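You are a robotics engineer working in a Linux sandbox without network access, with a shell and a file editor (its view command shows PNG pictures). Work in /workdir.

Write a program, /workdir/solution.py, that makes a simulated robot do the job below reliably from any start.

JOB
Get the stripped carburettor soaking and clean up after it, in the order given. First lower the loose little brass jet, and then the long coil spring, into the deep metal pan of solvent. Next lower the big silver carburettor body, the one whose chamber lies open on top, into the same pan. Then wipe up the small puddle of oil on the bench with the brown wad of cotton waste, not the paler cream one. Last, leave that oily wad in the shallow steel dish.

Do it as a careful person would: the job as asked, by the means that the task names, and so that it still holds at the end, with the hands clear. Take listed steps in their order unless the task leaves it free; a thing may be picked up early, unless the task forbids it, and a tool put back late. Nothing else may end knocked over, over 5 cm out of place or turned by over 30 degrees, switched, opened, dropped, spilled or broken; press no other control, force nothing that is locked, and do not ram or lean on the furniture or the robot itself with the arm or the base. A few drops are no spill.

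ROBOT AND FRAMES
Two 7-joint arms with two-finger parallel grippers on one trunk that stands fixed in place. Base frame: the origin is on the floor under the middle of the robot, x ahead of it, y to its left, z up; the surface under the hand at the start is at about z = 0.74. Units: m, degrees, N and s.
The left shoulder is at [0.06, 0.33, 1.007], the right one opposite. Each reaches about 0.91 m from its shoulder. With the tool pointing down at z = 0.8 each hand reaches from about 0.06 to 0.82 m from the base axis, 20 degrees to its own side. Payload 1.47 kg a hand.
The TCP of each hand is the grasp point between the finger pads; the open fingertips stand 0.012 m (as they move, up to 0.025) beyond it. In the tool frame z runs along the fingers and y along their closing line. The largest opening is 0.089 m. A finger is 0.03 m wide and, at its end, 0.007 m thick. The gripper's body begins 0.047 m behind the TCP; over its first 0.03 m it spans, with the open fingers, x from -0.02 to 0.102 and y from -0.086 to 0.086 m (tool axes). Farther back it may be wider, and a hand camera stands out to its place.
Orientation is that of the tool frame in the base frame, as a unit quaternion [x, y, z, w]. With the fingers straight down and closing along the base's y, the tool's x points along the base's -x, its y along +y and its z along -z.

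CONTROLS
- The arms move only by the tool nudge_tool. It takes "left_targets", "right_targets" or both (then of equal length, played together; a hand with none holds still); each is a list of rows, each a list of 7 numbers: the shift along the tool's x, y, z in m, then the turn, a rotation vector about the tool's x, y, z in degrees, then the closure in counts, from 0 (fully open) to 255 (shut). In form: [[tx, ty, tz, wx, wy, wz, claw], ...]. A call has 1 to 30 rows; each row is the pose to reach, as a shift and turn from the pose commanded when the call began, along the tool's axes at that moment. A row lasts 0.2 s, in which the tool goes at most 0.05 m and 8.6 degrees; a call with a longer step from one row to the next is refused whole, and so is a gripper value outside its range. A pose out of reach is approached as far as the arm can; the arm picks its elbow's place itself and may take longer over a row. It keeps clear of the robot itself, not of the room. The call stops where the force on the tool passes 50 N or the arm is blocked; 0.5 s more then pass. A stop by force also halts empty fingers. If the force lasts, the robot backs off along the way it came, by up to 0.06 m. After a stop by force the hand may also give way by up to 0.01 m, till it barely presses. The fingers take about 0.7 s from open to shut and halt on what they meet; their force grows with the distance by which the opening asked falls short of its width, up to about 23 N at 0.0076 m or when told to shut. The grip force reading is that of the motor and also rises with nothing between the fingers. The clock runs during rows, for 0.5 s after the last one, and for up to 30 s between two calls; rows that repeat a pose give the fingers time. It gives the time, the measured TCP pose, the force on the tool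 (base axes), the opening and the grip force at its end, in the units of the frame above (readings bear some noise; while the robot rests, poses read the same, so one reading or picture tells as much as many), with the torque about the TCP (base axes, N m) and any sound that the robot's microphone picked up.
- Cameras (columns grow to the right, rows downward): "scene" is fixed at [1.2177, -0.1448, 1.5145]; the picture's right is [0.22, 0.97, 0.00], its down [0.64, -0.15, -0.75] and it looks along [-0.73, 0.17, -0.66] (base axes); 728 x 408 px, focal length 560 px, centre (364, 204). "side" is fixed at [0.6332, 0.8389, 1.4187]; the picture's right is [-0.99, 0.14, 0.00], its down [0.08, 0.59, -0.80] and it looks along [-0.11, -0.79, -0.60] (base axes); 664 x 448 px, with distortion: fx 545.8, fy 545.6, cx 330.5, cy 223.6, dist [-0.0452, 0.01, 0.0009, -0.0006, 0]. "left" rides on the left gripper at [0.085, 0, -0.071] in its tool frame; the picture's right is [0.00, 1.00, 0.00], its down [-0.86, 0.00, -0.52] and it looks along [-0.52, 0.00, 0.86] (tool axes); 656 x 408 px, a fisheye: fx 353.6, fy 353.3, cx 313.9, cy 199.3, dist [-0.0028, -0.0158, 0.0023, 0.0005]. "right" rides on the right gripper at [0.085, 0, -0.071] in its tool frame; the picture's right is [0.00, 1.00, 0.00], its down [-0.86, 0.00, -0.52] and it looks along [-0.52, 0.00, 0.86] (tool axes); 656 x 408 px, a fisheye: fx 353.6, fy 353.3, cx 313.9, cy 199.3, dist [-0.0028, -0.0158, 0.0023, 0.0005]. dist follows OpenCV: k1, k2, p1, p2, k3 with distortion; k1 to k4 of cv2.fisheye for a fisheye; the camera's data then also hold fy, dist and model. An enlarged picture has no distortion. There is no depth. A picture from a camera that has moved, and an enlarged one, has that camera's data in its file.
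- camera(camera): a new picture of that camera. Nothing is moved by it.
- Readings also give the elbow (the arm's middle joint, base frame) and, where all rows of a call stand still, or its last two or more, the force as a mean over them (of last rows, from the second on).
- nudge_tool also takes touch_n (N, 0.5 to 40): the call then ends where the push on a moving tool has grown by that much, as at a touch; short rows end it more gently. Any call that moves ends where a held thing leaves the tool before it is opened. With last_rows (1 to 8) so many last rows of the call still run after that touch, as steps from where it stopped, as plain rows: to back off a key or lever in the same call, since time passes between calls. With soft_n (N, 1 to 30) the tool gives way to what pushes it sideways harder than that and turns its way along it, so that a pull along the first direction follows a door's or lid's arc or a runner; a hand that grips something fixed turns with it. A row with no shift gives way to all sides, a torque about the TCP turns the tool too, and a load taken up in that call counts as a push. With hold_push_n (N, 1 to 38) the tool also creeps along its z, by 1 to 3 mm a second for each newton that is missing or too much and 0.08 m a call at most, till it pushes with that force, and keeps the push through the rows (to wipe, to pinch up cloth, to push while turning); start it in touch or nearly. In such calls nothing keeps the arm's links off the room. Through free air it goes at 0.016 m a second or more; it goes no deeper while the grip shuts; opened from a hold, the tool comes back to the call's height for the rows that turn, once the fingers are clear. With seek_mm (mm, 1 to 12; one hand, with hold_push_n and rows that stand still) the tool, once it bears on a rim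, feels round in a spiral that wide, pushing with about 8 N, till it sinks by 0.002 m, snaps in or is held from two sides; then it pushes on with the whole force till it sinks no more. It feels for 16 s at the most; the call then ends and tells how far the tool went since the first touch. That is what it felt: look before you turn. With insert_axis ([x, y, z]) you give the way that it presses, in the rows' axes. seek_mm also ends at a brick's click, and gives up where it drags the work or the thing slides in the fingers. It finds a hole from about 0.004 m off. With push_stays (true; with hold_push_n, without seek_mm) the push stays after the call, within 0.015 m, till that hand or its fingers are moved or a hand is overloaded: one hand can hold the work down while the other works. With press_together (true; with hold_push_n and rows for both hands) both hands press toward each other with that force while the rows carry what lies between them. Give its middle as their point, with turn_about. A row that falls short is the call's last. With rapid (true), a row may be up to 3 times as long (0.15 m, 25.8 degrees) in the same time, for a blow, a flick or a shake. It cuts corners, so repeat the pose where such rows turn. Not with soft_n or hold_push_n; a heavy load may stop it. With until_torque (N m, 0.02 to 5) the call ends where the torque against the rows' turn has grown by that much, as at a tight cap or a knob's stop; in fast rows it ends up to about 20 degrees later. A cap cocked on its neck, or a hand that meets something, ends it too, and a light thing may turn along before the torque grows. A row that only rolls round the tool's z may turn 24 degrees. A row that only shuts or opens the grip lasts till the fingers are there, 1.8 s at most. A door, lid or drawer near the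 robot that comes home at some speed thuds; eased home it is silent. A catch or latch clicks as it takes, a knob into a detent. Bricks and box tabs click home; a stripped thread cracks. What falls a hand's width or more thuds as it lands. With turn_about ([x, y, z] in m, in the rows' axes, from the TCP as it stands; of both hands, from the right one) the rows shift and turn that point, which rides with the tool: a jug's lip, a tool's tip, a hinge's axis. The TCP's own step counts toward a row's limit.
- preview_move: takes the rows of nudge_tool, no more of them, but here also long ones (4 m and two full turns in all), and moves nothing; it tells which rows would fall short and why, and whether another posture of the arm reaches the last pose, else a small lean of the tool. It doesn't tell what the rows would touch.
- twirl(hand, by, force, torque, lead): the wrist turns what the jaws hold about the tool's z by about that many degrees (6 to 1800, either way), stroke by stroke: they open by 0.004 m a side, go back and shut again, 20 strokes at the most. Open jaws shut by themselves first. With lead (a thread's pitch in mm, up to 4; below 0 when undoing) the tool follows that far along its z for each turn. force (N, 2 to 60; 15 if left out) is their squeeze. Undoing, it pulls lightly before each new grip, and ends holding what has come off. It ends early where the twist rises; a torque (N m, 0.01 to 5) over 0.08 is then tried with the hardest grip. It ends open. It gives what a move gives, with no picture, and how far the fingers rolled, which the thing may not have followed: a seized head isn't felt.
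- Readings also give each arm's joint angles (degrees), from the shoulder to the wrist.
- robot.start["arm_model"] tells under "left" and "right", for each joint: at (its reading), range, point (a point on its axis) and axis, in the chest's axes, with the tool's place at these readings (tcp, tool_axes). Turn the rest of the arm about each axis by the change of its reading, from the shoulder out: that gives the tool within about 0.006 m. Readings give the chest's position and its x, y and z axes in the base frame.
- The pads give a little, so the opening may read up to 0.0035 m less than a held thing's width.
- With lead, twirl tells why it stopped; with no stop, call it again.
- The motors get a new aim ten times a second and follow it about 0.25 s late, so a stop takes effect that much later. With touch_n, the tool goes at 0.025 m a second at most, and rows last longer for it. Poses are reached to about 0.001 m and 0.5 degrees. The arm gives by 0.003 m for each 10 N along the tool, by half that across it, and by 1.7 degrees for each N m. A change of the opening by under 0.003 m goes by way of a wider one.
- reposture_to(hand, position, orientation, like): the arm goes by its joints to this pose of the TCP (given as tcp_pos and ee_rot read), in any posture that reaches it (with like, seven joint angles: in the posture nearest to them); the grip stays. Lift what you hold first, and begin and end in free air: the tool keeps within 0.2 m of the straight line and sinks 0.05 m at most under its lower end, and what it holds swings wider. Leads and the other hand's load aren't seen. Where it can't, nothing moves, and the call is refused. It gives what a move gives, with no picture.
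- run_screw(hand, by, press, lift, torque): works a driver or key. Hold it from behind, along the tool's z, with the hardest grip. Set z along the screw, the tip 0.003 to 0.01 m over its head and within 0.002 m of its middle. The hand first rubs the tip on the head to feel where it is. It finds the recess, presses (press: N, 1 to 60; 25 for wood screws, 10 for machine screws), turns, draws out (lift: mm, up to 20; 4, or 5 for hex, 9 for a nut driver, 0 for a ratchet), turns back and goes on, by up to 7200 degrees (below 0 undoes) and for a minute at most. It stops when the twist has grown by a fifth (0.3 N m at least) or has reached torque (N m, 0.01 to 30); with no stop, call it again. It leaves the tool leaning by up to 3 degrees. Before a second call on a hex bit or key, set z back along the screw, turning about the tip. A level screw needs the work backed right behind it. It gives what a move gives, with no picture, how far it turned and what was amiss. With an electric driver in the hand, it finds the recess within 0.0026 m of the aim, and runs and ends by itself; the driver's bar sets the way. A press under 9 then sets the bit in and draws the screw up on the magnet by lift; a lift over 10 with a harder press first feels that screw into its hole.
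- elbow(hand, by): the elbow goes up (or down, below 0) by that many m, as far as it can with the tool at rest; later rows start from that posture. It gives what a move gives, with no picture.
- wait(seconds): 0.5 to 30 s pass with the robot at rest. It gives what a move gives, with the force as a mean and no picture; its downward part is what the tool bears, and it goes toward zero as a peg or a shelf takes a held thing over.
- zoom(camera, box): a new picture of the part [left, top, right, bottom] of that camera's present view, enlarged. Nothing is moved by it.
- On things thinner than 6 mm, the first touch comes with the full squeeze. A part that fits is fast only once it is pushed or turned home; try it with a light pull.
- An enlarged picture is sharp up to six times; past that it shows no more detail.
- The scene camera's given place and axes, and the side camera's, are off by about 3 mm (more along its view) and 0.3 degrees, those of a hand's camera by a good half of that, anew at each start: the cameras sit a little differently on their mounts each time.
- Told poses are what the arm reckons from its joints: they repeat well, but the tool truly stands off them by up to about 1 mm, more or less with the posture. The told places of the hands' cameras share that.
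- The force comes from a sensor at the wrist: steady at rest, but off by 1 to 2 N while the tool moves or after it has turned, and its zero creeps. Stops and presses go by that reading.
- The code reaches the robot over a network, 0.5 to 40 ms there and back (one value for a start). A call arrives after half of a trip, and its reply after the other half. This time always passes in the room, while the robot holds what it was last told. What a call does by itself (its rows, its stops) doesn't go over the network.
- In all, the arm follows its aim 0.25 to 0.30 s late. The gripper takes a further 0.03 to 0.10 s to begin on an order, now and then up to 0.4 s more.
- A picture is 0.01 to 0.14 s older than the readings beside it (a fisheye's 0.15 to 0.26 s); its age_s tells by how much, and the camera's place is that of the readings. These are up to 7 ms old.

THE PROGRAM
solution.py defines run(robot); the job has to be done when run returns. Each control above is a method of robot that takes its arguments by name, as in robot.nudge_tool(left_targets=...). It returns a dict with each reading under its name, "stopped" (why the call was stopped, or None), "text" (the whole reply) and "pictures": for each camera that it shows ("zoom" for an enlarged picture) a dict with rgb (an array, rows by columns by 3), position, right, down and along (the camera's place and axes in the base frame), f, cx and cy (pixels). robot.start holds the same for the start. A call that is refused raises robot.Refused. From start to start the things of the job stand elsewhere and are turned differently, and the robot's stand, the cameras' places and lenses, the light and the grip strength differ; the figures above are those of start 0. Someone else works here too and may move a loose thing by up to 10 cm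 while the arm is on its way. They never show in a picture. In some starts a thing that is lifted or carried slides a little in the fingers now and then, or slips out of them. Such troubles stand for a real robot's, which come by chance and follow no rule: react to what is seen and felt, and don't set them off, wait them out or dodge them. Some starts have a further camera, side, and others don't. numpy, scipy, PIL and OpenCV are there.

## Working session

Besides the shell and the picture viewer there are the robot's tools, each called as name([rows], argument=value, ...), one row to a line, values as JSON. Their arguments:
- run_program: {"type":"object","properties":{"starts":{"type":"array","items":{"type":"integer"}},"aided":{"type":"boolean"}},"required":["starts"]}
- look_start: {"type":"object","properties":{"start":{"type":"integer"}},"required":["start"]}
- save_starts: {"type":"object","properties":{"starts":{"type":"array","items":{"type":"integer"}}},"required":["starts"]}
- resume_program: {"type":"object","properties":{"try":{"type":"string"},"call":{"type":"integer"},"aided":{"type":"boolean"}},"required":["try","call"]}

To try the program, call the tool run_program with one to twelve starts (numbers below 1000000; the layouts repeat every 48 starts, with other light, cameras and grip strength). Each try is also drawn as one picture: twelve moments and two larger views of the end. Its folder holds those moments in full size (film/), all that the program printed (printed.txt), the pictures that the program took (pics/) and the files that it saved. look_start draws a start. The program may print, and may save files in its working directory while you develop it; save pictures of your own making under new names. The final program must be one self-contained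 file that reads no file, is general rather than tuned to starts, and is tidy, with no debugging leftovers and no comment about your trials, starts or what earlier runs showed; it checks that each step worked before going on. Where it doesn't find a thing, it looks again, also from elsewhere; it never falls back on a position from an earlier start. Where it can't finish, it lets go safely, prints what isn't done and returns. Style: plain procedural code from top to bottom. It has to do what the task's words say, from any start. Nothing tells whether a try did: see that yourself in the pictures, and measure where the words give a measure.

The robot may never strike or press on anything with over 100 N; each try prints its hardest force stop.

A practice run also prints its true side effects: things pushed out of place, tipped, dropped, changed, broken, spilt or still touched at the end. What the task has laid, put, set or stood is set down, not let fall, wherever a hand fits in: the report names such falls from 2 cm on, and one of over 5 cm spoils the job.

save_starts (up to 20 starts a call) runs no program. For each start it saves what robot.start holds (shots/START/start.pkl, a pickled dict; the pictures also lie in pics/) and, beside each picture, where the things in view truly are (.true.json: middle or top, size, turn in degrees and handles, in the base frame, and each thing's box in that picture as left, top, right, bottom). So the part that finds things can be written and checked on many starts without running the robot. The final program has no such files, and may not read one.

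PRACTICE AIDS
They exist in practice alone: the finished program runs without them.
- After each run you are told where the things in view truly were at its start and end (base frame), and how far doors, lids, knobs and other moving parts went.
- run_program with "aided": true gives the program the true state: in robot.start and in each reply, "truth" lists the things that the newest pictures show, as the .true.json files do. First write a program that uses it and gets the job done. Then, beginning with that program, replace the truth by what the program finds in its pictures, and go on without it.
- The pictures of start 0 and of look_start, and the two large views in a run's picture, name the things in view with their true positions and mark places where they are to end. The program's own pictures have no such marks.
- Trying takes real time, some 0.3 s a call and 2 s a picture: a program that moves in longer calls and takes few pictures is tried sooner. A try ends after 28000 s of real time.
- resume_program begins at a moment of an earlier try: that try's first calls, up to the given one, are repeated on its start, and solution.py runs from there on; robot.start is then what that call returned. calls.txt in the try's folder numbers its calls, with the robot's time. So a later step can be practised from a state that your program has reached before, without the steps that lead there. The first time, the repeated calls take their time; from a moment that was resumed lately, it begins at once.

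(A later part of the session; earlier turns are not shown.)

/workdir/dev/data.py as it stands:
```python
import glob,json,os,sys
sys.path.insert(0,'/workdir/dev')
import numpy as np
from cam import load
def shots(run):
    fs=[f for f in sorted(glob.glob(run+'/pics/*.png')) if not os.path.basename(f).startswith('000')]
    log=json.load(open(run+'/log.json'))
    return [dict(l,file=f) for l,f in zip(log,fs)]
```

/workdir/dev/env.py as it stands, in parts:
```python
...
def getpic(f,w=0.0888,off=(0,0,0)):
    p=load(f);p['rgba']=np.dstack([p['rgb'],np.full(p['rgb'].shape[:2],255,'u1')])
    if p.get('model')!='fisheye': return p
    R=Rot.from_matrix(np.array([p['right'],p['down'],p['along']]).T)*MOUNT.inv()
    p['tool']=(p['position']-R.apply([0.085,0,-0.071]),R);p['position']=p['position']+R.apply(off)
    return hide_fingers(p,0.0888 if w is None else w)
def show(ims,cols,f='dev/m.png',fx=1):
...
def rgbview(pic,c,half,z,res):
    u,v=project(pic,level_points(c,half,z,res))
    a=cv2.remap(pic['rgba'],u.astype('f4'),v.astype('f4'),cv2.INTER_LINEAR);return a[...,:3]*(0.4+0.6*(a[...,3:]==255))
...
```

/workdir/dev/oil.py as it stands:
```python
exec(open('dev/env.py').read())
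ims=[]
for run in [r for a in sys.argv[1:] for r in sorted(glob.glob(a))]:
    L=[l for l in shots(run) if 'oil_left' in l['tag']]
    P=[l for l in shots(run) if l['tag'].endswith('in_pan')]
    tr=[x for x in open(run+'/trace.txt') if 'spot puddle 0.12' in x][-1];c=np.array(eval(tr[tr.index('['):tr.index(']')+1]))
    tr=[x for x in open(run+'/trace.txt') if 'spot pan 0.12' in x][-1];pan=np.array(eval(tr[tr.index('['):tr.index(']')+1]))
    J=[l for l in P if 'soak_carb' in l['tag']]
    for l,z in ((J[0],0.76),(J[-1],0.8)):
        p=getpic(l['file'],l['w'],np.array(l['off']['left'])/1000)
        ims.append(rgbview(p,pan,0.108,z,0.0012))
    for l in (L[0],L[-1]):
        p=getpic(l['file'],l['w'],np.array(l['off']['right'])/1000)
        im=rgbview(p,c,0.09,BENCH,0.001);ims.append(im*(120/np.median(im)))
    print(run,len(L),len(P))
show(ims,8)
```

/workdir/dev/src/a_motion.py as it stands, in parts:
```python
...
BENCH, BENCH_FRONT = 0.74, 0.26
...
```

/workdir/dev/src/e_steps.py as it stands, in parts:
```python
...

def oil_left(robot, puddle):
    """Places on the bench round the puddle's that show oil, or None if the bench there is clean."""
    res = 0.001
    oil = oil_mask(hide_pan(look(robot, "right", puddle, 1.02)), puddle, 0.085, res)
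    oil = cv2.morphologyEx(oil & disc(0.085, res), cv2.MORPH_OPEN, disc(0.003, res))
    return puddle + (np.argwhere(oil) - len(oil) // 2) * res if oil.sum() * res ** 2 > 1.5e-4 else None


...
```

run_program(starts=[4,6,13,16,65,66,67,96,97,99])

```text
start 4: the program ran to its end; ended at 306 s after 163 calls; force stops 0; side effects: none; picture: runs/036_start4/film.png
truly, at the start (base frame, m): main jet middle [0.346, -0.06, 0.743], turned -90.0 degrees; wash pan middle [0.536, 0.296, 0.791], turned 45.0 degrees; slide spring middle [0.256, 0.015, 0.748], turned 43.0 degrees; stripped carburettor middle [0.551, 0.065, 0.785], turned 131.0 degrees; oily cotton waste middle [0.667, -0.134, 0.756]; steel parts dish middle [0.298, -0.199, 0.761], turned 149.0 degrees; idle screw middle [0.545, 0.109, 0.819], turned to 180.0 degrees (shut 0.0, open 540.0); throttle lever middle [0.56, 0.106, 0.787], turned to -0.0 degrees (shut 0.0, open 75.0); choke knob middle [0.59, 0.09, 0.793], slid to 0.0 (shut 0.0, open 0.013); big screwdriver middle [0.606, -0.361, 0.753], turned 33.0 degrees
truly, at the end (base frame, m): main jet middle [0.588, 0.29, 0.747], turned -95.0 degrees; wash pan middle [0.536, 0.296, 0.791], turned 45.0 degrees; slide spring middle [0.539, 0.368, 0.809], turned -177.0 degrees; stripped carburettor middle [0.53, 0.288, 0.789], turned 132.0 degrees; oily cotton waste middle [0.3, -0.204, 0.77]; steel parts dish middle [0.298, -0.199, 0.761], turned 149.0 degrees; pebble middle [0.512, 0.547, 0.742], turned -40.0 degrees; sweet wrapper middle [0.533, 0.559, 0.74], its own corners [[0.511, 0.556, 0.74], [0.549, 0.545, 0.74], [0.555, 0.562, 0.74], [0.517, 0.574, 0.74]], 100% lying open; fallen leaf middle [0.255, 0.642, 0.742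], turned -125.0 degrees; idle screw middle [0.523, 0.333, 0.823], turned to 180.0 degrees (shut 0.0, open 540.0); big screwdriver middle [0.606, -0.361, 0.753], turned 33.0 degrees; fallen leaf middle [0.32, 0.73, 0.742], turned 153.0 degrees; throttle lever middle [0.538, 0.329, 0.791], turned to -0.0 degrees (shut 0.0, open 75.0); pilot jet middle [0.525, 0.294, 0.827], turned 132.0 degrees; choke knob middle [0.568, 0.314, 0.797], slid to 0.0 (shut 0.0, open 0.013)
truly, parts that move: idle screw turns from 0 (shut) to 540 (open) degrees: 180 at the start, 180 to 180 on the way, 180 at the end; throttle lever turns from 0 (shut) to 75 (open) degrees: -0 at the start, -0 to -0 on the way, -0 at the end; choke knob slides from 0 (shut) to 13 (open) mm: 0 at the start, 0 to 0 on the way, 0 at the end
All done.

start 6: the program ran to its end; ended at 320 s after 173 calls; force stops 0; side effects: none; picture: runs/036_start6/film.png
truly, at the start (base frame, m): main jet middle [0.396, 0.04, 0.743], turned -90.0 degrees; wash pan middle [0.581, 0.242, 0.791], turned 5.0 degrees; slide spring middle [0.286, 0.11, 0.748], turned -33.0 degrees; stripped carburettor middle [0.852, 0.294, 0.785], turned 88.0 degrees; oily cotton waste middle [0.717, -0.034, 0.756]; steel parts dish middle [0.344, -0.188, 0.761], turned -38.0 degrees
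truly, at the end (base frame, m): main jet middle [0.631, 0.235, 0.747], turned -100.0 degrees; wash pan middle [0.581, 0.242, 0.791], turned 5.0 degrees; slide spring middle [0.589, 0.317, 0.809], turned -7.0 degrees; stripped carburettor middle [0.572, 0.24, 0.789], turned 43.0 degrees; oily cotton waste middle [0.346, -0.191, 0.77]; steel parts dish middle [0.344, -0.188, 0.761], turned -38.0 degrees; pebble middle [0.562, 0.647, 0.742], turned -40.0 degrees; fallen leaf middle [0.305, 0.742, 0.742], turned -125.0 degrees; sweet wrapper middle [0.583, 0.659, 0.74], its own corners [[0.561, 0.656, 0.74], [0.599, 0.645, 0.74], [0.605, 0.662, 0.74], [0.567, 0.674, 0.74]], 100% lying open; fallen leaf middle [0.37, 0.83, 0.742], turned 153.0 degrees; big screwdriver middle [0.657, -0.261, 0.753], turned 33.0 degrees; idle screw middle [0.616, 0.248, 0.823], turned to 180.0 degrees (shut 0.0, open 540.0); throttle lever middle [0.613, 0.232, 0.791], turned to -0.0 degrees (shut 0.0, open 75.0); choke knob middle [0.599, 0.202, 0.797], slid to 0.0 (shut 0.0, open 0.013)
truly, parts that move: idle screw turns from 0 (shut) to 540 (open) degrees: 180 at the start, 180 to 180 on the way, 180 at the end; choke knob slides from 0 (shut) to 13 (open) mm: 0 at the start, 0 to 0 on the way, 0 at the end; throttle lever turns from 0 (shut) to 75 (open) degrees: -0 at the start, -0 to -0 on the way, -0 at the end
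All done.

start 13: the program ran to its end; ended at 275 s after 151 calls; force stops 0; side effects: none; picture: runs/036_start13/film.png
truly, at the start (base frame, m): main jet middle [0.346, -0.01, 0.743], turned -90.0 degrees; wash pan middle [0.496, 0.292, 0.791], turned 3.0 degrees; slide spring middle [0.326, 0.268, 0.748], turned -8.0 degrees; stripped carburettor middle [0.692, 0.307, 0.785], turned 70.0 degrees; oily cotton waste middle [0.667, -0.084, 0.756]; steel parts dish middle [0.37, -0.326, 0.761], turned 168.0 degrees
truly, at the end (base frame, m): main jet middle [0.55, 0.286, 0.747], turned -96.0 degrees; wash pan middle [0.496, 0.292, 0.791], turned 3.0 degrees; slide spring middle [0.5, 0.356, 0.809], turned -30.0 degrees; stripped carburettor middle [0.488, 0.287, 0.789], turned 70.0 degrees; oily cotton waste middle [0.364, -0.326, 0.77]; steel parts dish middle [0.37, -0.326, 0.761], turned 168.0 degrees; pebble middle [0.512, 0.597, 0.742], turned -40.0 degrees; sweet wrapper middle [0.533, 0.609, 0.74], its own corners [[0.511, 0.606, 0.74], [0.549, 0.595, 0.74], [0.555, 0.612, 0.74], [0.517, 0.624, 0.74]], 100% lying open; idle screw middle [0.523, 0.315, 0.823], turned to 180.0 degrees (shut 0.0, open 540.0); fallen leaf middle [0.255, 0.692, 0.742], turned -125.0 degrees; big screwdriver middle [0.607, -0.311, 0.753], turned 33.0 degrees; throttle lever middle [0.527, 0.3, 0.791], turned to -0.0 degrees (shut 0.0, open 75.0); fallen leaf middle [0.32, 0.78, 0.742], turned 153.0 degrees; choke knob middle [0.529, 0.266, 0.797], slid to 0.0001 (shut 0.0, open 0.013)
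truly, parts that move: idle screw turns from 0 (shut) to 540 (open) degrees: 180 at the start, 180 to 180 on the way, 180 at the end; throttle lever turns from 0 (shut) to 75 (open) degrees: -0 at the start, -0 to -0 on the way, -0 at the end; choke knob slides from 0 (shut) to 13 (open) mm: 0 at the start, 0 to 0.1 on the way, 0.1 at the end
All done.

start 16: the program ran to its end; ended at 308 s after 165 calls; force stops 0; side effects: none; picture: runs/036_start16/film.png
truly, at the start (base frame, m): main jet middle [0.446, -0.01, 0.743], turned -90.0 degrees; wash pan middle [0.658, 0.305, 0.791], turned -140.0 degrees; slide spring middle [0.366, 0.236, 0.748], turned 31.0 degrees; stripped carburettor middle [0.725, 0.05, 0.785], turned 7.0 degrees; oily cotton waste middle [0.767, -0.084, 0.756]; steel parts dish middle [0.461, -0.242, 0.761], turned 32.0 degrees
truly, at the end (base frame, m): main jet middle [0.709, 0.304, 0.747], turned -92.0 degrees; wash pan middle [0.658, 0.305, 0.791], turned -140.0 degrees; slide spring middle [0.656, 0.358, 0.809], turned 3.0 degrees; stripped carburettor middle [0.649, 0.302, 0.789], turned 6.0 degrees; oily cotton waste middle [0.454, -0.243, 0.771]; steel parts dish middle [0.461, -0.242, 0.761], turned 32.0 degrees; fallen leaf middle [0.355, 0.692, 0.742], turned -125.0 degrees; pebble middle [0.612, 0.597, 0.742], turned -40.0 degrees; fallen leaf middle [0.42, 0.78, 0.742], turned 153.0 degrees; sweet wrapper middle [0.633, 0.609, 0.74], its own corners [[0.611, 0.606, 0.74], [0.649, 0.595, 0.74], [0.655, 0.612, 0.74], [0.617, 0.624, 0.74]], 100% lying open; big screwdriver middle [0.707, -0.311, 0.753], turned 33.0 degrees; pilot jet middle [0.657, 0.303, 0.827], turned 6.0 degrees; idle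 screw middle [0.689, 0.282, 0.823], turned to 180.0 degrees (shut 0.0, open 540.0); choke knob middle [0.648, 0.256, 0.797], slid to 0.0001 (shut 0.0, open 0.013); throttle lever middle [0.677, 0.272, 0.791], turned to -0.0 degrees (shut 0.0, open 75.0)
truly, parts that move: choke knob slides from 0 (shut) to 13 (open) mm: 0 at the start, 0 to 0.1 on the way, 0.1 at the end; idle screw turns from 0 (shut) to 540 (open) degrees: 180 at the start, 180 to 180 on the way, 180 at the end; throttle lever turns from 0 (shut) to 75 (open) degrees: -0 at the start, -0 to -0 on the way, -0 at the end
All done.

start 65: the program ran to its end; ended at 282 s after 150 calls; force stops 0; side effects: none; picture: runs/036_start65/film.png
truly, at the start (base frame, m): main jet middle [0.396, -0.01, 0.743], turned -90.0 degrees; wash pan middle [0.583, 0.412, 0.791], turned -129.0 degrees; slide spring middle [0.463, 0.089, 0.748], turned -78.0 degrees; stripped carburettor middle [0.661, 0.149, 0.785], turned -146.0 degrees; oily cotton waste middle [0.717, -0.084, 0.756]; steel parts dish middle [0.403, -0.323, 0.761], turned -55.0 degrees; idle screw middle [0.616, 0.147, 0.819], turned to 180.0 degrees (shut 0.0, open 540.0); throttle lever middle [0.621, 0.162, 0.787], turned to -0.0 degrees (shut 0.0, open 75.0); choke knob middle [0.64, 0.19, 0.793], slid to 0.0 (shut 0.0, open 0.013)
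truly, at the end (base frame, m): main jet middle [0.634, 0.421, 0.747], turned -80.0 degrees; wash pan middle [0.583, 0.412, 0.791], turned -129.0 degrees; slide spring middle [0.573, 0.478, 0.809], turned 4.0 degrees; stripped carburettor middle [0.579, 0.408, 0.789], turned -146.0 degrees; oily cotton waste middle [0.397, -0.321, 0.77]; steel parts dish middle [0.403, -0.323, 0.761], turned -55.0 degrees; idle screw middle [0.534, 0.406, 0.823], turned to 180.0 degrees (shut 0.0, open 540.0); throttle lever middle [0.54, 0.421, 0.791], turned to -0.0 degrees (shut 0.0, open 75.0); pilot jet middle [0.573, 0.403, 0.827], turned -146.0 degrees; pebble middle [0.562, 0.597, 0.742], turned -40.0 degrees; fallen leaf middle [0.305, 0.692, 0.742], turned -125.0 degrees; sweet wrapper middle [0.583, 0.609, 0.74], its own corners [[0.561, 0.606, 0.74], [0.599, 0.595, 0.74], [0.605, 0.612, 0.74], [0.567, 0.624, 0.74]], 100% lying open; fallen leaf middle [0.37, 0.78, 0.742], turned 153.0 degrees; big screwdriver middle [0.657, -0.311, 0.753], turned 33.0 degrees
truly, parts that move: idle screw turns from 0 (shut) to 540 (open) degrees: 180 at the start, 180 to 180 on the way, 180 at the end; throttle lever turns from 0 (shut) to 75 (open) degrees: -0 at the start, -0 to -0 on the way, -0 at the end; choke knob slides from 0 (shut) to 13 (open) mm: 0 at the start, 0 to 0 on the way, -0 at the end
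All done.

start 66: the program ran to its end; ended at 325 s after 182 calls; force stops 0; side effects: none; picture: runs/036_start66/film.png
truly, at the start (base frame, m): main jet middle [0.346, -0.06, 0.743], turned -90.0 degrees; wash pan middle [0.562, 0.255, 0.791], turned 150.0 degrees; slide spring middle [0.212, 0.142, 0.748], turned -85.0 degrees; stripped carburettor middle [0.803, 0.172, 0.785], turned 94.0 degrees; oily cotton waste middle [0.667, -0.134, 0.756]; steel parts dish middle [0.34, -0.287, 0.761], turned -156.0 degrees
truly, at the end (base frame, m): main jet middle [0.613, 0.248, 0.747], turned -100.0 degrees; wash pan middle [0.562, 0.255, 0.791], turned 150.0 degrees; slide spring middle [0.568, 0.322, 0.809], turned 1.0 degrees; stripped carburettor middle [0.554, 0.248, 0.789], turned 109.0 degrees; oily cotton waste middle [0.333, -0.286, 0.77]; steel parts dish middle [0.34, -0.287, 0.761], turned -156.0 degrees; pebble middle [0.512, 0.547, 0.742], turned -40.0 degrees; sweet wrapper middle [0.533, 0.559, 0.74], its own corners [[0.511, 0.556, 0.74], [0.549, 0.545, 0.74], [0.555, 0.562, 0.74], [0.516, 0.574, 0.74]], 100% lying open; big screwdriver middle [0.607, -0.361, 0.753], turned 33.0 degrees; fallen leaf middle [0.32, 0.73, 0.742], turned 153.0 degrees; idle screw middle [0.564, 0.292, 0.823], turned to 180.0 degrees (shut 0.0, open 540.0); pilot jet middle [0.551, 0.255, 0.827], turned 109.0 degrees; throttle lever middle [0.577, 0.283, 0.791], turned to -0.0 degrees (shut 0.0, open 75.0); choke knob middle [0.599, 0.257, 0.797], slid to 0.0 (shut 0.0, open 0.013)
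truly, parts that move: idle screw turns from 0 (shut) to 540 (open) degrees: 180 at the start, 180 to 180 on the way, 180 at the end; throttle lever turns from 0 (shut) to 75 (open) degrees: -0 at the start, -0 to -0 on the way, -0 at the end; choke knob slides from 0 (shut) to 13 (open) mm: 0 at the start, 0 to 0 on the way, 0 at the end
All done.

start 67: the program ran to its end; ended at 296 s after 160 calls; force stops 0; side effects: none; picture: runs/036_start67/film.png
truly, at the start (base frame, m): main jet middle [0.446, -0.06, 0.743], turned -90.0 degrees; wash pan middle [0.698, 0.163, 0.791], turned -100.0 degrees; slide spring middle [0.447, 0.186, 0.748], turned -110.0 degrees; stripped carburettor middle [0.916, 0.221, 0.785], turned -174.0 degrees; oily cotton waste middle [0.767, -0.134, 0.756]; steel parts dish middle [0.47, -0.32, 0.761], turned -37.0 degrees; big screwdriver middle [0.706, -0.361, 0.753], turned 33.0 degrees
truly, at the end (base frame, m): main jet middle [0.748, 0.148, 0.747], turned -103.0 degrees; wash pan middle [0.698, 0.163, 0.791], turned -100.0 degrees; slide spring middle [0.728, 0.231, 0.809], turned -24.0 degrees; stripped carburettor middle [0.693, 0.159, 0.789], turned -173.0 degrees; oily cotton waste middle [0.46, -0.31, 0.77]; steel parts dish middle [0.47, -0.32, 0.761], turned -37.0 degrees; fallen leaf middle [0.355, 0.642, 0.742], turned -125.0 degrees; fallen leaf middle [0.42, 0.73, 0.742], turned 153.0 degrees; pebble middle [0.612, 0.547, 0.742], turned -40.0 degrees; sweet wrapper middle [0.633, 0.559, 0.74], its own corners [[0.611, 0.556, 0.74], [0.649, 0.545, 0.74], [0.655, 0.562, 0.74], [0.617, 0.574, 0.74]], 100% lying open; big screwdriver middle [0.706, -0.361, 0.753], turned 33.0 degrees
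truly, parts that move: idle screw turns from 0 (shut) to 540 (open) degrees: 180 at the start, 180 to 180 on the way, 180 at the end; throttle lever turns from 0 (shut) to 75 (open) degrees: -0 at the start, -0 to -0 on the way, -0 at the end; choke knob slides from 0 (shut) to 13 (open) mm: 0 at the start, 0 to 0 on the way, 0 at the end
All done.

start 96: the program ran to its end; ended at 280 s after 151 calls; force stops 0; side effects: none; picture: runs/036_start96/film.png
truly, at the start (base frame, m): main jet middle [0.396, -0.06, 0.743], turned -90.0 degrees; wash pan middle [0.545, 0.303, 0.791], turned -48.0 degrees; slide spring middle [0.303, 0.259, 0.748], turned -94.0 degrees; stripped carburettor middle [0.77, 0.259, 0.785], turned -62.0 degrees; oily cotton waste middle [0.717, -0.134, 0.756]; steel parts dish middle [0.331, -0.306, 0.761], turned 141.0 degrees; choke knob middle [0.727, 0.243, 0.793], slid to 0.0 (shut 0.0, open 0.013)
truly, at the end (base frame, m): main jet middle [0.595, 0.3, 0.747], turned -93.0 degrees; wash pan middle [0.545, 0.303, 0.791], turned -48.0 degrees; slide spring middle [0.551, 0.368, 0.809], turned -13.0 degrees; stripped carburettor middle [0.54, 0.304, 0.789], turned -61.0 degrees; oily cotton waste middle [0.326, -0.305, 0.77]; steel parts dish middle [0.331, -0.306, 0.761], turned 141.0 degrees; fallen leaf middle [0.305, 0.642, 0.742], turned -125.0 degrees; pebble middle [0.562, 0.547, 0.742], turned -40.0 degrees; fallen leaf middle [0.37, 0.73, 0.742], turned 153.0 degrees; sweet wrapper middle [0.583, 0.559, 0.74], its own corners [[0.561, 0.556, 0.74], [0.599, 0.545, 0.74], [0.605, 0.562, 0.74], [0.567, 0.574, 0.74]], 100% lying open; pilot jet middle [0.543, 0.298, 0.827], turned -61.0 degrees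; big screwdriver middle [0.656, -0.361, 0.753], turned 33.0 degrees; choke knob middle [0.497, 0.288, 0.797], slid to 0.0 (shut 0.0, open 0.013); idle screw middle [0.537, 0.259, 0.823], turned to 180.0 degrees (shut 0.0, open 540.0); throttle lever middle [0.523, 0.267, 0.791], turned to -0.0 degrees (shut 0.0, open 75.0)
truly, parts that move: choke knob slides from 0 (shut) to 13 (open) mm: 0 at the start, 0 to 0 on the way, 0 at the end; idle screw turns from 0 (shut) to 540 (open) degrees: 180 at the start, 180 to 180 on the way, 180 at the end; throttle lever turns from 0 (shut) to 75 (open) degrees: -0 at the start, -0 to -0 on the way, -0 at the end
All done.

start 97: the program ran to its end; ended at 279 s after 149 calls; force stops 0; side effects: none; picture: runs/036_start97/film.png
truly, at the start (base frame, m): main jet middle [0.396, -0.01, 0.743], turned -90.0 degrees; wash pan middle [0.609, 0.39, 0.791], turned -37.0 degrees; slide spring middle [0.371, 0.254, 0.748], turned 46.0 degrees; stripped carburettor middle [0.532, 0.123, 0.785], turned 53.0 degrees; oily cotton waste middle [0.717, -0.084, 0.756]; steel parts dish middle [0.366, -0.214, 0.761], turned 142.0 degrees; idle screw middle [0.574, 0.139, 0.819], turned to 180.0 degrees (shut 0.0, open 540.0); choke knob middle [0.565, 0.091, 0.793], slid to 0.0 (shut 0.0, open 0.013); throttle lever middle [0.574, 0.123, 0.787], turned to -0.0 degrees (shut 0.0, open 75.0)
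truly, at the end (base frame, m): main jet middle [0.661, 0.395, 0.747], turned -83.0 degrees; wash pan middle [0.609, 0.39, 0.791], turned -37.0 degrees; slide spring middle [0.606, 0.438, 0.772], turned 3.0 degrees; stripped carburettor middle [0.602, 0.384, 0.789], turned 54.0 degrees; oily cotton waste middle [0.365, -0.216, 0.77]; steel parts dish middle [0.366, -0.214, 0.761], turned 142.0 degrees; pebble middle [0.562, 0.597, 0.742], turned -40.0 degrees; fallen leaf middle [0.305, 0.692, 0.742], turned -125.0 degrees; pilot jet middle [0.606, 0.39, 0.827], turned 54.0 degrees; sweet wrapper middle [0.583, 0.609, 0.74], its own corners [[0.561, 0.606, 0.74], [0.599, 0.595, 0.74], [0.605, 0.612, 0.74], [0.567, 0.624, 0.74]], 100% lying open; idle screw middle [0.644, 0.4, 0.823], turned to 180.0 degrees (shut 0.0, open 540.0); fallen leaf middle [0.37, 0.78, 0.742], turned 153.0 degrees; throttle lever middle [0.643, 0.384, 0.791], turned to -0.0 degrees (shut 0.0, open 75.0); big screwdriver middle [0.657, -0.311, 0.753], turned 33.0 degrees; choke knob middle [0.635, 0.352, 0.797], slid to -0.0 (shut 0.0, open 0.013)
truly, parts that move: idle screw turns from 0 (shut) to 540 (open) degrees: 180 at the start, 180 to 180 on the way, 180 at the end; choke knob slides from 0 (shut) to 13 (open) mm: 0 at the start, 0 to 0 on the way, -0 at the end; throttle lever turns from 0 (shut) to 75 (open) degrees: -0 at the start, -0 to -0 on the way, -0 at the end
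All done.

start 99: the program ran to its end; ended at 290 s after 158 calls; force stops 0; side effects: none; picture: runs/036_start99/film.png
truly, at the start (base frame, m): main jet middle [0.446, -0.06, 0.743], turned -90.0 degrees; wash pan middle [0.746, 0.246, 0.791], turned 170.0 degrees; slide spring middle [0.411, 0.134, 0.748], turned 104.0 degrees; stripped carburettor middle [0.618, 0.047, 0.785], turned 115.0 degrees; oily cotton waste middle [0.767, -0.134, 0.756]; steel parts dish middle [0.468, -0.332, 0.761], turned -46.0 degrees; idle screw middle [0.624, 0.092, 0.819], turned to 180.0 degrees (shut 0.0, open 540.0); throttle lever middle [0.637, 0.084, 0.787], turned to -0.0 degrees (shut 0.0, open 75.0); choke knob middle [0.662, 0.062, 0.793], slid to 0.0 (shut 0.0, open 0.013)
truly, at the end (base frame, m): main jet middle [0.798, 0.238, 0.747], turned -96.0 degrees; wash pan middle [0.746, 0.246, 0.791], turned 170.0 degrees; slide spring middle [0.751, 0.317, 0.809], turned -177.0 degrees; stripped carburettor middle [0.736, 0.244, 0.789], turned 113.0 degrees; oily cotton waste middle [0.463, -0.332, 0.77]; steel parts dish middle [0.468, -0.332, 0.761], turned -46.0 degrees; fallen leaf middle [0.42, 0.73, 0.742], turned 153.0 degrees; pebble middle [0.612, 0.547, 0.742], turned -40.0 degrees; sweet wrapper middle [0.633, 0.559, 0.74], its own corners [[0.611, 0.556, 0.74], [0.649, 0.545, 0.74], [0.655, 0.562, 0.74], [0.617, 0.574, 0.74]], 100% lying open; big screwdriver middle [0.706, -0.361, 0.753], turned 33.0 degrees
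truly, parts that move: idle screw turns from 0 (shut) to 540 (open) degrees: 180 at the start, 180 to 180.2 on the way, 180.2 at the end; throttle lever turns from 0 (shut) to 75 (open) degrees: -0 at the start, -0 to -0 on the way, -0 at the end; choke knob slides from 0 (shut) to 13 (open) mm: 0 at the start, 0 to 0 on the way, 0 at the end
All done.
```

```bash
cd /workdir; grep "left the tool\|thud" runs/036_*/trace.txt | cut -c1-260; grep -c . runs/036_*/printed.txt; python3 dev/oil.py "runs/036_*"
```

```text
runs/036_start13/printed.txt:1
runs/036_start16/printed.txt:1
runs/036_start4/printed.txt:1
runs/036_start6/printed.txt:1
runs/036_start65/printed.txt:1
runs/036_start66/printed.txt:1
runs/036_start67/printed.txt:1
runs/036_start96/printed.txt:1
runs/036_start97/printed.txt:1
runs/036_start99/printed.txt:1
runs/036_start13 2 4
runs/036_start16 2 4
runs/036_start4 2 4
runs/036_start6 2 5
runs/036_start65 2 4
runs/036_start66 2 5
runs/036_start67 2 4
runs/036_start96 2 4
runs/036_start97 2 4
runs/036_start99 2 4
```

View /workdir/dev/m.png

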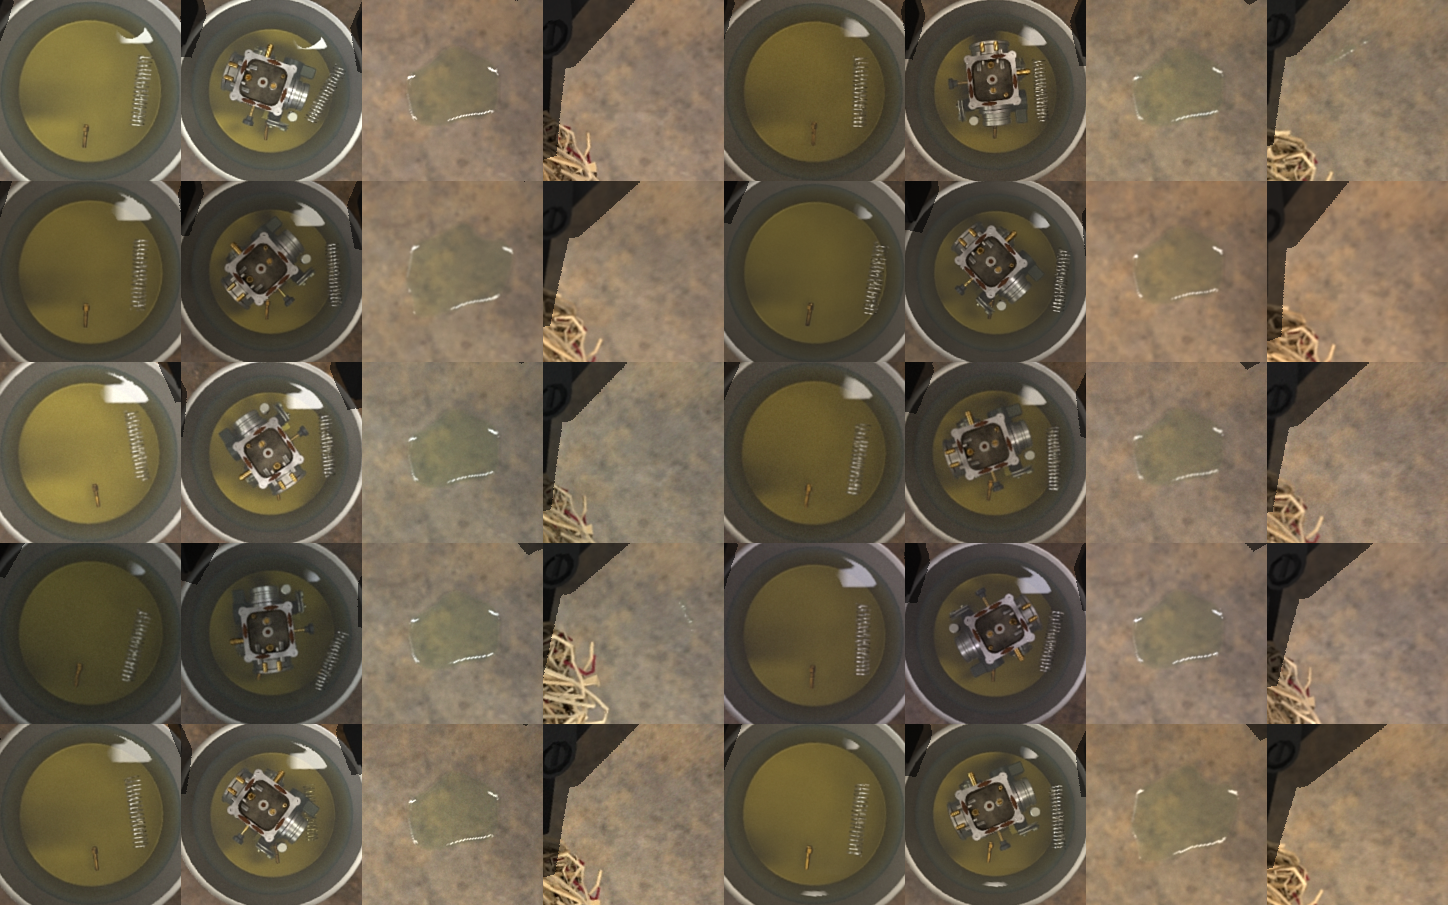

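```bash
cd /workdir; grep -h "STOP" runs/036_*/trace.txt runs/035_*/trace.txt | sed 's/.*STOP//' | cut -c1-40 | sed 's/[0-9.]\+/N/g' | sort | uniq -c; grep -h "heard" runs/036_*/trace.txt runs/035_*/trace.txt | cut -c1-200 | head; grep "left the tool\|thud" runs/027_*/trace.txt | cut -c1-260; grep -v "^ *[0-9.]* *spot" runs/036_start4/trace.txt | sed -n 20,80p | cut -c1-170
```

```text
     61  stopped in row N (left hand): the forc
     20  stopped in row N (left hand): the force
      4  stopped in row N (right hand): the for
     18  stopped in row N (right hand): the forc
runs/027_start13/trace.txt:  69.8 37 soak_part>hover>locate>confirm>look>travel>move l [0.43, 0.217, 0.941] w 0.0 g 23.1 F [0.6, 2.0, 0.3] heard=thud STOP stopped in row 9 (left hand): the held thing left the tool; 
runs/027_start13/trace.txt: 102.7 61 soak_part>hover>locate>confirm>look>travel>move l [0.443, 0.155, 0.92] w 0.0 g 23.0 F [1.1, 0.3, 0.1] heard=thud STOP stopped in row 7 (left hand): the held thing left the tool; 
  29.9 20 work>get_ready>locate>confirm>look>travel>park>move l [0.4, 0.551, 0.98] w 0.0888 g 0.1 F [0.2, 0.0, 0.1] 
  34.0 21 work>get_ready>locate>confirm>look>travel>move r [0.318, -0.19, 0.931] w 0.0888 g 0.0 F [0.4, -0.1, -0.6] 
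  36.6 22 camera right work>get_ready>locate>confirm>look
  36.6 23 work>get_ready>locate>confirm>look>travel>move r [0.638, -0.134, 0.915] w 0.0888 g 0.0 F [0.2, -0.4, -0.3] 
  40.5 24 camera right work>get_ready>locate>confirm>look
  40.5 25 work>soak_part>locate>confirm>look>travel>park>move r [0.399, -0.52, 0.982] w 0.0888 g 0.1 F [0.0, 0.4, -0.5] 
  44.6 26 work>soak_part>locate>confirm>look>travel>move l [0.321, -0.035, 0.917] w 0.0888 g 0.1 F [0.0, 0.1, 0.0] 
  48.5 27 camera left work>soak_part>locate>confirm>look
  48.5 28 work>soak_part>pick_part>hover>travel>move l [0.348, -0.061, 0.9] w 0.0283 g 0.1 F [0.2, -0.1, 0.0] 
  51.4 29 work>soak_part>pick_part>hover>travel>move l [0.347, -0.06, 0.81] w 0.0283 g 0.0 F [0.2, 0.0, -0.1] 
  55.9 30 camera left work>soak_part>pick_part>hover
  55.9 31 work>soak_part>pick_part>move l [0.347, -0.061, 0.765] w 0.0283 g 0.1 F [-0.3, 0.0, 0.4] STOP stopped in row 25 (left hand): the force on the tool changed
  61.6 32 work>soak_part>pick_part>move l [0.347, -0.061, 0.766] w 0.0283 g 0.1 F [-0.2, -0.1, 0.0] 
  62.5 33 work>soak_part>pick_part>set_grip l [0.347, -0.061, 0.766] w 0.0071 g 24.8 F [-0.4, -0.2, 0.1] 
  63.8 34 work>soak_part>pick_part>move l [0.347, -0.061, 0.791] w 0.0071 g 25.1 F [0.1, 0.1, 0.0] 
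  65.3 35 work>soak_part>bring_to_pan>move l [0.418, 0.075, 0.791] w 0.0071 g 24.6 F [-0.4, 0.0, -0.2] 
  68.3 36 work>soak_part>hover>travel>rise>move l [0.419, 0.074, 0.851] w 0.0071 g 25.4 F [-0.3, 0.2, -0.1] 
  69.8 37 work>soak_part>hover>travel>rise>move l [0.418, 0.074, 0.9] w 0.0071 g 25.1 F [-0.2, 0.1, 0.2] 
  71.2 38 work>soak_part>hover>travel>move l [0.581, 0.292, 0.905] w 0.0071 g 25.0 F [-0.2, 0.0, 0.0] 
  73.3 39 camera left work>soak_part>hover
  73.3 40 work>soak_part>set_down>move l [0.581, 0.292, 0.787] w 0.0071 g 24.6 F [0.0, 0.0, 0.2] 
  78.9 41 work>soak_part>set_down>move l [0.581, 0.293, 0.772] w 0.0071 g 24.8 F [-0.1, 0.1, 0.4] STOP stopped in row 10 (left hand): the force on the tool changed
  81.4 42 work>soak_part>let_go>set_grip l [0.581, 0.293, 0.772] w 0.02 g 0.0 F [0.0, -0.4, 0.7] 
  82.5 43 work>soak_part>let_go>rise>move l [0.581, 0.293, 0.832] w 0.02 g 0.1 F [-0.2, -0.1, 0.2] 
  84.3 44 work>soak_part>let_go>rise>move l [0.58, 0.292, 0.9] w 0.02 g 0.0 F [0.0, 0.0, -0.2] 
  85.8 45 work>soak_part>in_pan>locate>confirm>look>travel>move l [0.5, 0.299, 0.956] w 0.0888 g 0.0 F [-0.1, 0.0, -0.2] 
  87.1 46 camera left work>soak_part>in_pan>locate>confirm>look
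  87.1 47 camera left work>soak_part>in_pan
  87.1 48 work>soak_part>locate>confirm>look>travel>move l [0.234, 0.04, 0.915] w 0.0888 g 0.1 F [-0.4, 0.1, -0.1] 
  93.2 49 camera left work>soak_part>locate>confirm>look
  93.2 50 work>soak_part>pick_part>hover>travel>move l [0.258, 0.013, 0.9] w 0.0368 g 0.1 F [0.0, 0.2, -0.2] 
  96.8 51 work>soak_part>pick_part>hover>travel>move l [0.256, 0.014, 0.81] w 0.0368 g 0.1 F [-0.1, -0.3, 0.0] 
 101.3 52 camera left work>soak_part>pick_part>hover
 101.3 53 work>soak_part>pick_part>move l [0.257, 0.013, 0.764] w 0.0368 g 0.1 F [-0.3, 0.0, 0.5] STOP stopped in row 25 (left hand): the force on the tool changed
 107.0 54 work>soak_part>pick_part>move l [0.257, 0.013, 0.766] w 0.0368 g 0.0 F [0.2, 0.2, 0.2] 
 107.9 55 work>soak_part>pick_part>set_grip l [0.257, 0.013, 0.766] w 0.0 g 20.5 F [0.0, 0.1, 0.2] 
 109.2 56 work>soak_part>pick_part>set_grip l [0.257, 0.013, 0.766] w 0.0368 g 0.1 F [0.1, 0.0, 0.2] 
 110.6 57 work>soak_part>pick_part>move l [0.257, 0.014, 0.81] w 0.0368 g 0.0 F [-0.1, 0.0, -0.1] 
 112.3 58 work>soak_part>locate>confirm>look>rise>move l [0.257, 0.014, 0.87] w 0.0368 g 0.0 F [-0.2, -0.1, -0.2] 
 113.8 59 work>soak_part>locate>confirm>look>rise>move l [0.257, 0.014, 0.9] w 0.0368 g 0.1 F [-0.1, -0.3, -0.1] 
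 115.0 60 work>soak_part>locate>confirm>look>travel>move l [0.238, 0.045, 0.915] w 0.0888 g 0.1 F [-0.4, 0.0, -0.1] 
 118.1 61 camera left work>soak_part>locate>confirm>look
 118.1 62 work>soak_part>locate>confirm>look>travel>move l [0.252, -0.047, 0.915] w 0.0888 g 0.1 F [-0.1, -0.1, -0.4] 
 119.6 63 camera left work>soak_part>locate>confirm>look
 119.6 64 work>soak_part>pick_part>hover>travel>move l [0.267, -0.078, 0.9] w 0.0368 g 0.0 F [-0.2, 0.0, 0.2] 
 123.2 65 work>soak_part>pick_part>hover>travel>move l [0.267, -0.079, 0.81] w 0.0368 g 0.1 F [0.1, -0.1, 0.3] 
 127.7 66 camera left work>soak_part>pick_part>hover
 127.7 67 work>soak_part>pick_part>move l [0.267, -0.078, 0.764] w 0.0368 g 0.1 F [-0.2, -0.1, 0.1] STOP stopped in row 26 (left hand): the force on the tool changed
 133.5 68 work>soak_part>pick_part>move l [0.267, -0.078, 0.765] w 0.0368 g 0.0 F [-0.2, -0.2, -0.5] 
 134.4 69 work>soak_part>pick_part>set_grip l [0.267, -0.078, 0.765] w 0.0152 g 24.6 F [0.0, -0.2, -0.4] 
 135.7 70 work>soak_part>pick_part>move l [0.267, -0.079, 0.791] w 0.0152 g 24.1 F [-0.1, -0.2, 0.0] 
 137.2 71 work>soak_part>bring_to_pan>move l [0.425, 0.141, 0.79] w 0.0152 g 24.7 F [-0.1, -0.4, -0.4] 
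 141.8 72 work>soak_part>hover>travel>rise>move l [0.424, 0.141, 0.85] w 0.0152 g 24.4 F [0.0, -0.1, -0.2] 
 143.5 73 work>soak_part>hover>travel>rise>move l [0.425, 0.141, 0.901] w 0.0152 g 24.8 F [-0.1, -0.4, -0.4] 
 144.9 74 work>soak_part>hover>travel>move l [0.539, 0.34, 0.906] w 0.0152 g 24.4 F [-0.2, -0.3, 0.0] 
 149.4 75 camera left work>soak_part>hover
 149.4 76 work>soak_part>set_down>move l [0.54, 0.34, 0.821] w 0.0152 g 25.4 F [0.0, 0.3, 0.2] 
 153.6 77 work>soak_part>set_down>move l [0.54, 0.34, 0.805] w 0.0152 g 25.3 F [0.0, -0.4, 0.0] 
 156.1 78 work>soak_part>let_go>set_grip l [0.54, 0.34, 0.805] w 0.0281 g 0.0 F [0.1, -0.4, 0.2] 
 157.2 79 work>soak_part>let_go>rise>move l [0.54, 0.339, 0.865] w 0.0281 g 0.2 F [0.3, -0.4, -0.3] 
 159.0 80 work>soak_part>let_go>rise>move l [0.54, 0.339, 0.9] w 0.0281 g 0.0 F [0.3, -0.5, 0.1] 
```

```bash
cd /workdir; cat > /tmp/o.py <<'EOF'
exec(open('dev/env.py').read())
ims=[]
for run in ['runs/036_start16','runs/036_start67']:
    L=[l for l in shots(run) if 'oil_left' in l['tag']]
    T=open(run+'/trace.txt').read().split('\n')
    tr=[x for x in T if 'spot puddle 0.12' in x][-1];c=np.array(eval(tr[tr.index('['):tr.index(']')+1]))
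    W=[np.array(eval(x[x.index('['):x.index(']')+1])) for x in T if 'wipe>move' in x]
    print(run,c);print('\n'.join(x[:150] for x in T if '>wipe>' in x or 'pick_wad>' in x))
    for l in (L[0],L[-1]):
        p=getpic(l['file'],l['w'],np.array(l['off']['right'])/1000)
        im=rgbview(p,c,0.09,BENCH,0.0004);im=np.clip((im*(120/np.median(im))-120)*1.8+120,0,255).astype('u1').copy()
        ims.append(im.copy())
        pts=np.array([((w[:2]-c)/0.0004+225)[::-1] for w in W]).astype(np.int32)
        if l is L[0]:
            cv2.polylines(im,[pts],False,(255,0,0),1);ims.append(im)
show(ims,3)
EOF
python3 /tmp/o.py
```

```text
runs/036_start16 [ 0.581 -0.031]
 212.9 120 work>wipe_oil>pick_wad>locate>confirm>look>travel>move r [0.734, -0.091, 0.915] w 0.0887 g 0.1 F [-1.5, 0.5, 1.0] 
 214.8 121 camera right work>wipe_oil>pick_wad>locate>confirm>look
 214.8 122 work>wipe_oil>pick_wad>hover>travel>move r [0.764, -0.083, 0.9] w 0.0887 g 0.1 F [-1.9, 0.2, 0.9] 
 216.7 123 work>wipe_oil>pick_wad>hover>travel>move r [0.764, -0.084, 0.827] w 0.0887 g 0.0 F [0.2, 0.1, -0.2] 
 220.4 124 camera right work>wipe_oil>pick_wad>hover
 220.4 125 work>wipe_oil>pick_wad>move r [0.764, -0.084, 0.767] w 0.0887 g 0.0 F [0.1, 0.0, 0.1] 
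 224.2 126 work>wipe_oil>pick_wad>set_grip r [0.765, -0.084, 0.767] w 0.0612 g 3.0 F [0.2, -0.7, 1.2] 
 225.4 127 work>wipe_oil>pick_wad>set_grip r [0.764, -0.083, 0.768] w 0.0472 g 5.8 F [0.1, -0.2, 1.5] 
 227.3 128 work>wipe_oil>pick_wad>set_grip r [0.765, -0.083, 0.768] w 0.0376 g 9.3 F [0.4, -0.6, 2.8] 
 228.6 129 work>wipe_oil>pick_wad>rise>move r [0.764, -0.084, 0.827] w 0.0376 g 8.9 F [-0.2, 0.5, 0.3] 
 230.4 130 work>wipe_oil>pick_wad>rise>move r [0.764, -0.084, 0.9] w 0.0376 g 8.7 F [-0.1, 0.0, -0.3] 
 231.9 131 work>wipe_oil>wipe>travel>move r [0.582, -0.089, 0.9] w 0.0376 g 9.0 F [0.2, -0.2, -0.3] 
 234.4 132 work>wipe_oil>wipe>travel>move r [0.581, -0.088, 0.802] w 0.0376 g 9.2 F [0.0, 0.5, 0.0] 
 239.2 133 work>wipe_oil>wipe>move r [0.581, -0.089, 0.77] w 0.0376 g 8.8 F [-0.9, -0.5, 1.8] STOP stopped in row 19 (right hand): the force on the to
 243.6 134 work>wipe_oil>wipe>move r [0.53, -0.001, 0.77] w 0.0376 g 8.2 F [0.4, -0.9, 1.7] 
 246.9 135 work>wipe_oil>wipe>move r [0.546, 0.009, 0.77] w 0.0376 g 9.6 F [-0.6, -0.3, 1.6] 
 248.3 136 work>wipe_oil>wipe>move r [0.597, -0.08, 0.77] w 0.0376 g 8.4 F [-0.7, 0.4, 1.1] 
 251.6 137 work>wipe_oil>wipe>move r [0.613, -0.07, 0.77] w 0.0376 g 8.6 F [-1.0, -0.8, 1.9] 
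 253.0 138 work>wipe_oil>wipe>move r [0.563, 0.018, 0.77] w 0.0376 g 8.6 F [0.1, -1.1, 1.6] 
 256.3 139 work>wipe_oil>wipe>move r [0.579, 0.026, 0.77] w 0.0376 g 8.6 F [-0.8, -0.8, 1.6] 
 257.7 140 work>wipe_oil>wipe>move r [0.628, -0.061, 0.77] w 0.0376 g 9.1 F [-0.3, 0.3, 2.1] 
 261.0 141 work>wipe_oil>wipe>move r [0.578, 0.027, 0.77] w 0.0376 g 8.8 F [0.7, -0.5, 1.2] 
 265.1 142 work>wipe_oil>wipe>move r [0.562, 0.017, 0.77] w 0.0376 g 8.3 F [0.6, -0.1, 1.3] 
 266.5 143 work>wipe_oil>wipe>move r [0.613, -0.07, 0.77] w 0.0376 g 8.7 F [-0.9, 0.4, 1.4] 
 269.9 144 work>wipe_oil>wipe>move r [0.597, -0.08, 0.771] w 0.0376 g 8.4 F [0.2, 0.0, 0.7] 
 271.2 145 work>wipe_oil>wipe>move r [0.546, 0.009, 0.77] w 0.0376 g 8.6 F [0.5, -0.8, 1.3] 
 274.6 146 work>wipe_oil>wipe>move r [0.531, -0.001, 0.77] w 0.0376 g 9.1 F [0.8, 0.0, 1.3] 
 275.9 147 work>wipe_oil>wipe>move r [0.581, -0.089, 0.77] w 0.0376 g 9.4 F [-0.7, 0.0, 1.6] 
 279.3 148 work>wipe_oil>wipe>rise>move r [0.58, -0.09, 0.83] w 0.0376 g 8.6 F [-0.3, -0.4, -0.7] 
 281.0 149 work>wipe_oil>wipe>rise>move r [0.58, -0.09, 0.9] w 0.0376 g 8.7 F [0.0, -0.2, -0.4] 
runs/036_start67 [ 0.578 -0.079]
 204.1 115 work>wipe_oil>pick_wad>locate>confirm>look>travel>move r [0.732, -0.134, 0.915] w 0.0888 g 0.0 F [2.2, 3.6, -1.3] 
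 206.1 116 camera right work>wipe_oil>pick_wad>locate>confirm>look
 206.1 117 work>wipe_oil>pick_wad>hover>travel>move r [0.763, -0.123, 0.899] w 0.0888 g 0.1 F [2.0, 3.6, -2.3] 
 208.0 118 work>wipe_oil>pick_wad>hover>travel>move r [0.764, -0.124, 0.827] w 0.0888 g 0.1 F [-0.1, 0.0, 0.0] 
 211.8 119 camera right work>wipe_oil>pick_wad>hover
 211.8 120 work>wipe_oil>pick_wad>move r [0.764, -0.123, 0.767] w 0.0888 g 0.0 F [1.1, -0.5, 1.8] 
 215.9 121 work>wipe_oil>pick_wad>set_grip r [0.765, -0.124, 0.769] w 0.0616 g 4.6 F [1.2, -1.6, 4.1] 
 217.2 122 work>wipe_oil>pick_wad>set_grip r [0.766, -0.125, 0.77] w 0.0473 g 8.2 F [1.3, -2.7, 6.3] 
 218.6 123 work>wipe_oil>pick_wad>set_grip r [0.766, -0.126, 0.772] w 0.0372 g 10.5 F [1.5, -3.0, 7.3] 
 220.0 124 work>wipe_oil>pick_wad>rise>move r [0.764, -0.123, 0.826] w 0.0372 g 8.5 F [0.2, 0.0, -0.1] 
 221.8 125 work>wipe_oil>pick_wad>rise>move r [0.763, -0.123, 0.9] w 0.0372 g 8.2 F [0.2, -0.3, 0.0] 
 223.4 126 work>wipe_oil>wipe>travel>move r [0.573, -0.137, 0.899] w 0.0367 g 7.4 F [0.4, 0.4, -0.7] 
 225.2 127 work>wipe_oil>wipe>travel>move r [0.574, -0.136, 0.802] w 0.0367 g 7.6 F [-0.1, -0.1, 0.0] 
 230.0 128 work>wipe_oil>wipe>move r [0.574, -0.136, 0.775] w 0.0372 g 8.4 F [0.2, 0.2, 1.7] STOP stopped in row 17 (right hand): the force on the too
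 233.8 129 work>wipe_oil>wipe>move r [0.528, -0.045, 0.775] w 0.0372 g 8.4 F [0.0, -0.8, 1.8] 
 237.2 130 work>wipe_oil>wipe>move r [0.544, -0.038, 0.775] w 0.0372 g 8.1 F [-0.6, -0.6, 1.5] 
 238.6 131 work>wipe_oil>wipe>move r [0.59, -0.128, 0.775] w 0.0367 g 7.7 F [-0.5, 0.6, 1.1] 
 242.0 132 work>wipe_oil>wipe>move r [0.606, -0.121, 0.774] w 0.0367 g 7.7 F [-0.9, -0.3, 1.5] 
 243.4 133 work>wipe_oil>wipe>move r [0.561, -0.03, 0.775] w 0.0372 g 8.5 F [0.5, -1.1, 1.8] 
 246.8 134 work>wipe_oil>wipe>move r [0.578, -0.021, 0.774] w 0.0372 g 8.3 F [-0.5, -0.5, 1.8] 
 248.2 135 work>wipe_oil>wipe>move r [0.622, -0.113, 0.775] w 0.0367 g 7.7 F [-0.3, 0.8, 1.2] 
 251.5 136 work>wipe_oil>wipe>move r [0.578, -0.021, 0.775] w 0.0372 g 8.5 F [0.5, -1.2, 2.3] 
 254.9 137 work>wipe_oil>wipe>move r [0.562, -0.029, 0.775] w 0.0372 g 8.3 F [1.4, 0.3, 2.2] 
 256.3 138 work>wipe_oil>wipe>move r [0.605, -0.121, 0.774] w 0.0367 g 7.1 F [-0.5, 0.8, 1.3] 
 259.7 139 work>wipe_oil>wipe>move r [0.589, -0.128, 0.775] w 0.0367 g 8.1 F [0.6, 0.6, 1.6] 
 261.1 140 work>wipe_oil>wipe>move r [0.546, -0.038, 0.775] w 0.0372 g 8.6 F [0.2, -1.2, 2.2] 
 264.5 141 work>wipe_oil>wipe>move r [0.529, -0.045, 0.776] w 0.0372 g 7.9 F [1.4, 0.2, 2.3] 
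 265.9 142 work>wipe_oil>wipe>move r [0.574, -0.136, 0.774] w 0.0367 g 7.2 F [-0.6, 0.7, 1.6] 
 269.3 143 work>wipe_oil>wipe>rise>move r [0.573, -0.137, 0.833] w 0.0367 g 7.9 F [-0.2, 0.1, -0.3] 
 270.9 144 work>wipe_oil>wipe>rise>move r [0.573, -0.137, 0.901] w 0.0367 g 8.0 F [-0.1, 0.1, -0.2] 
```

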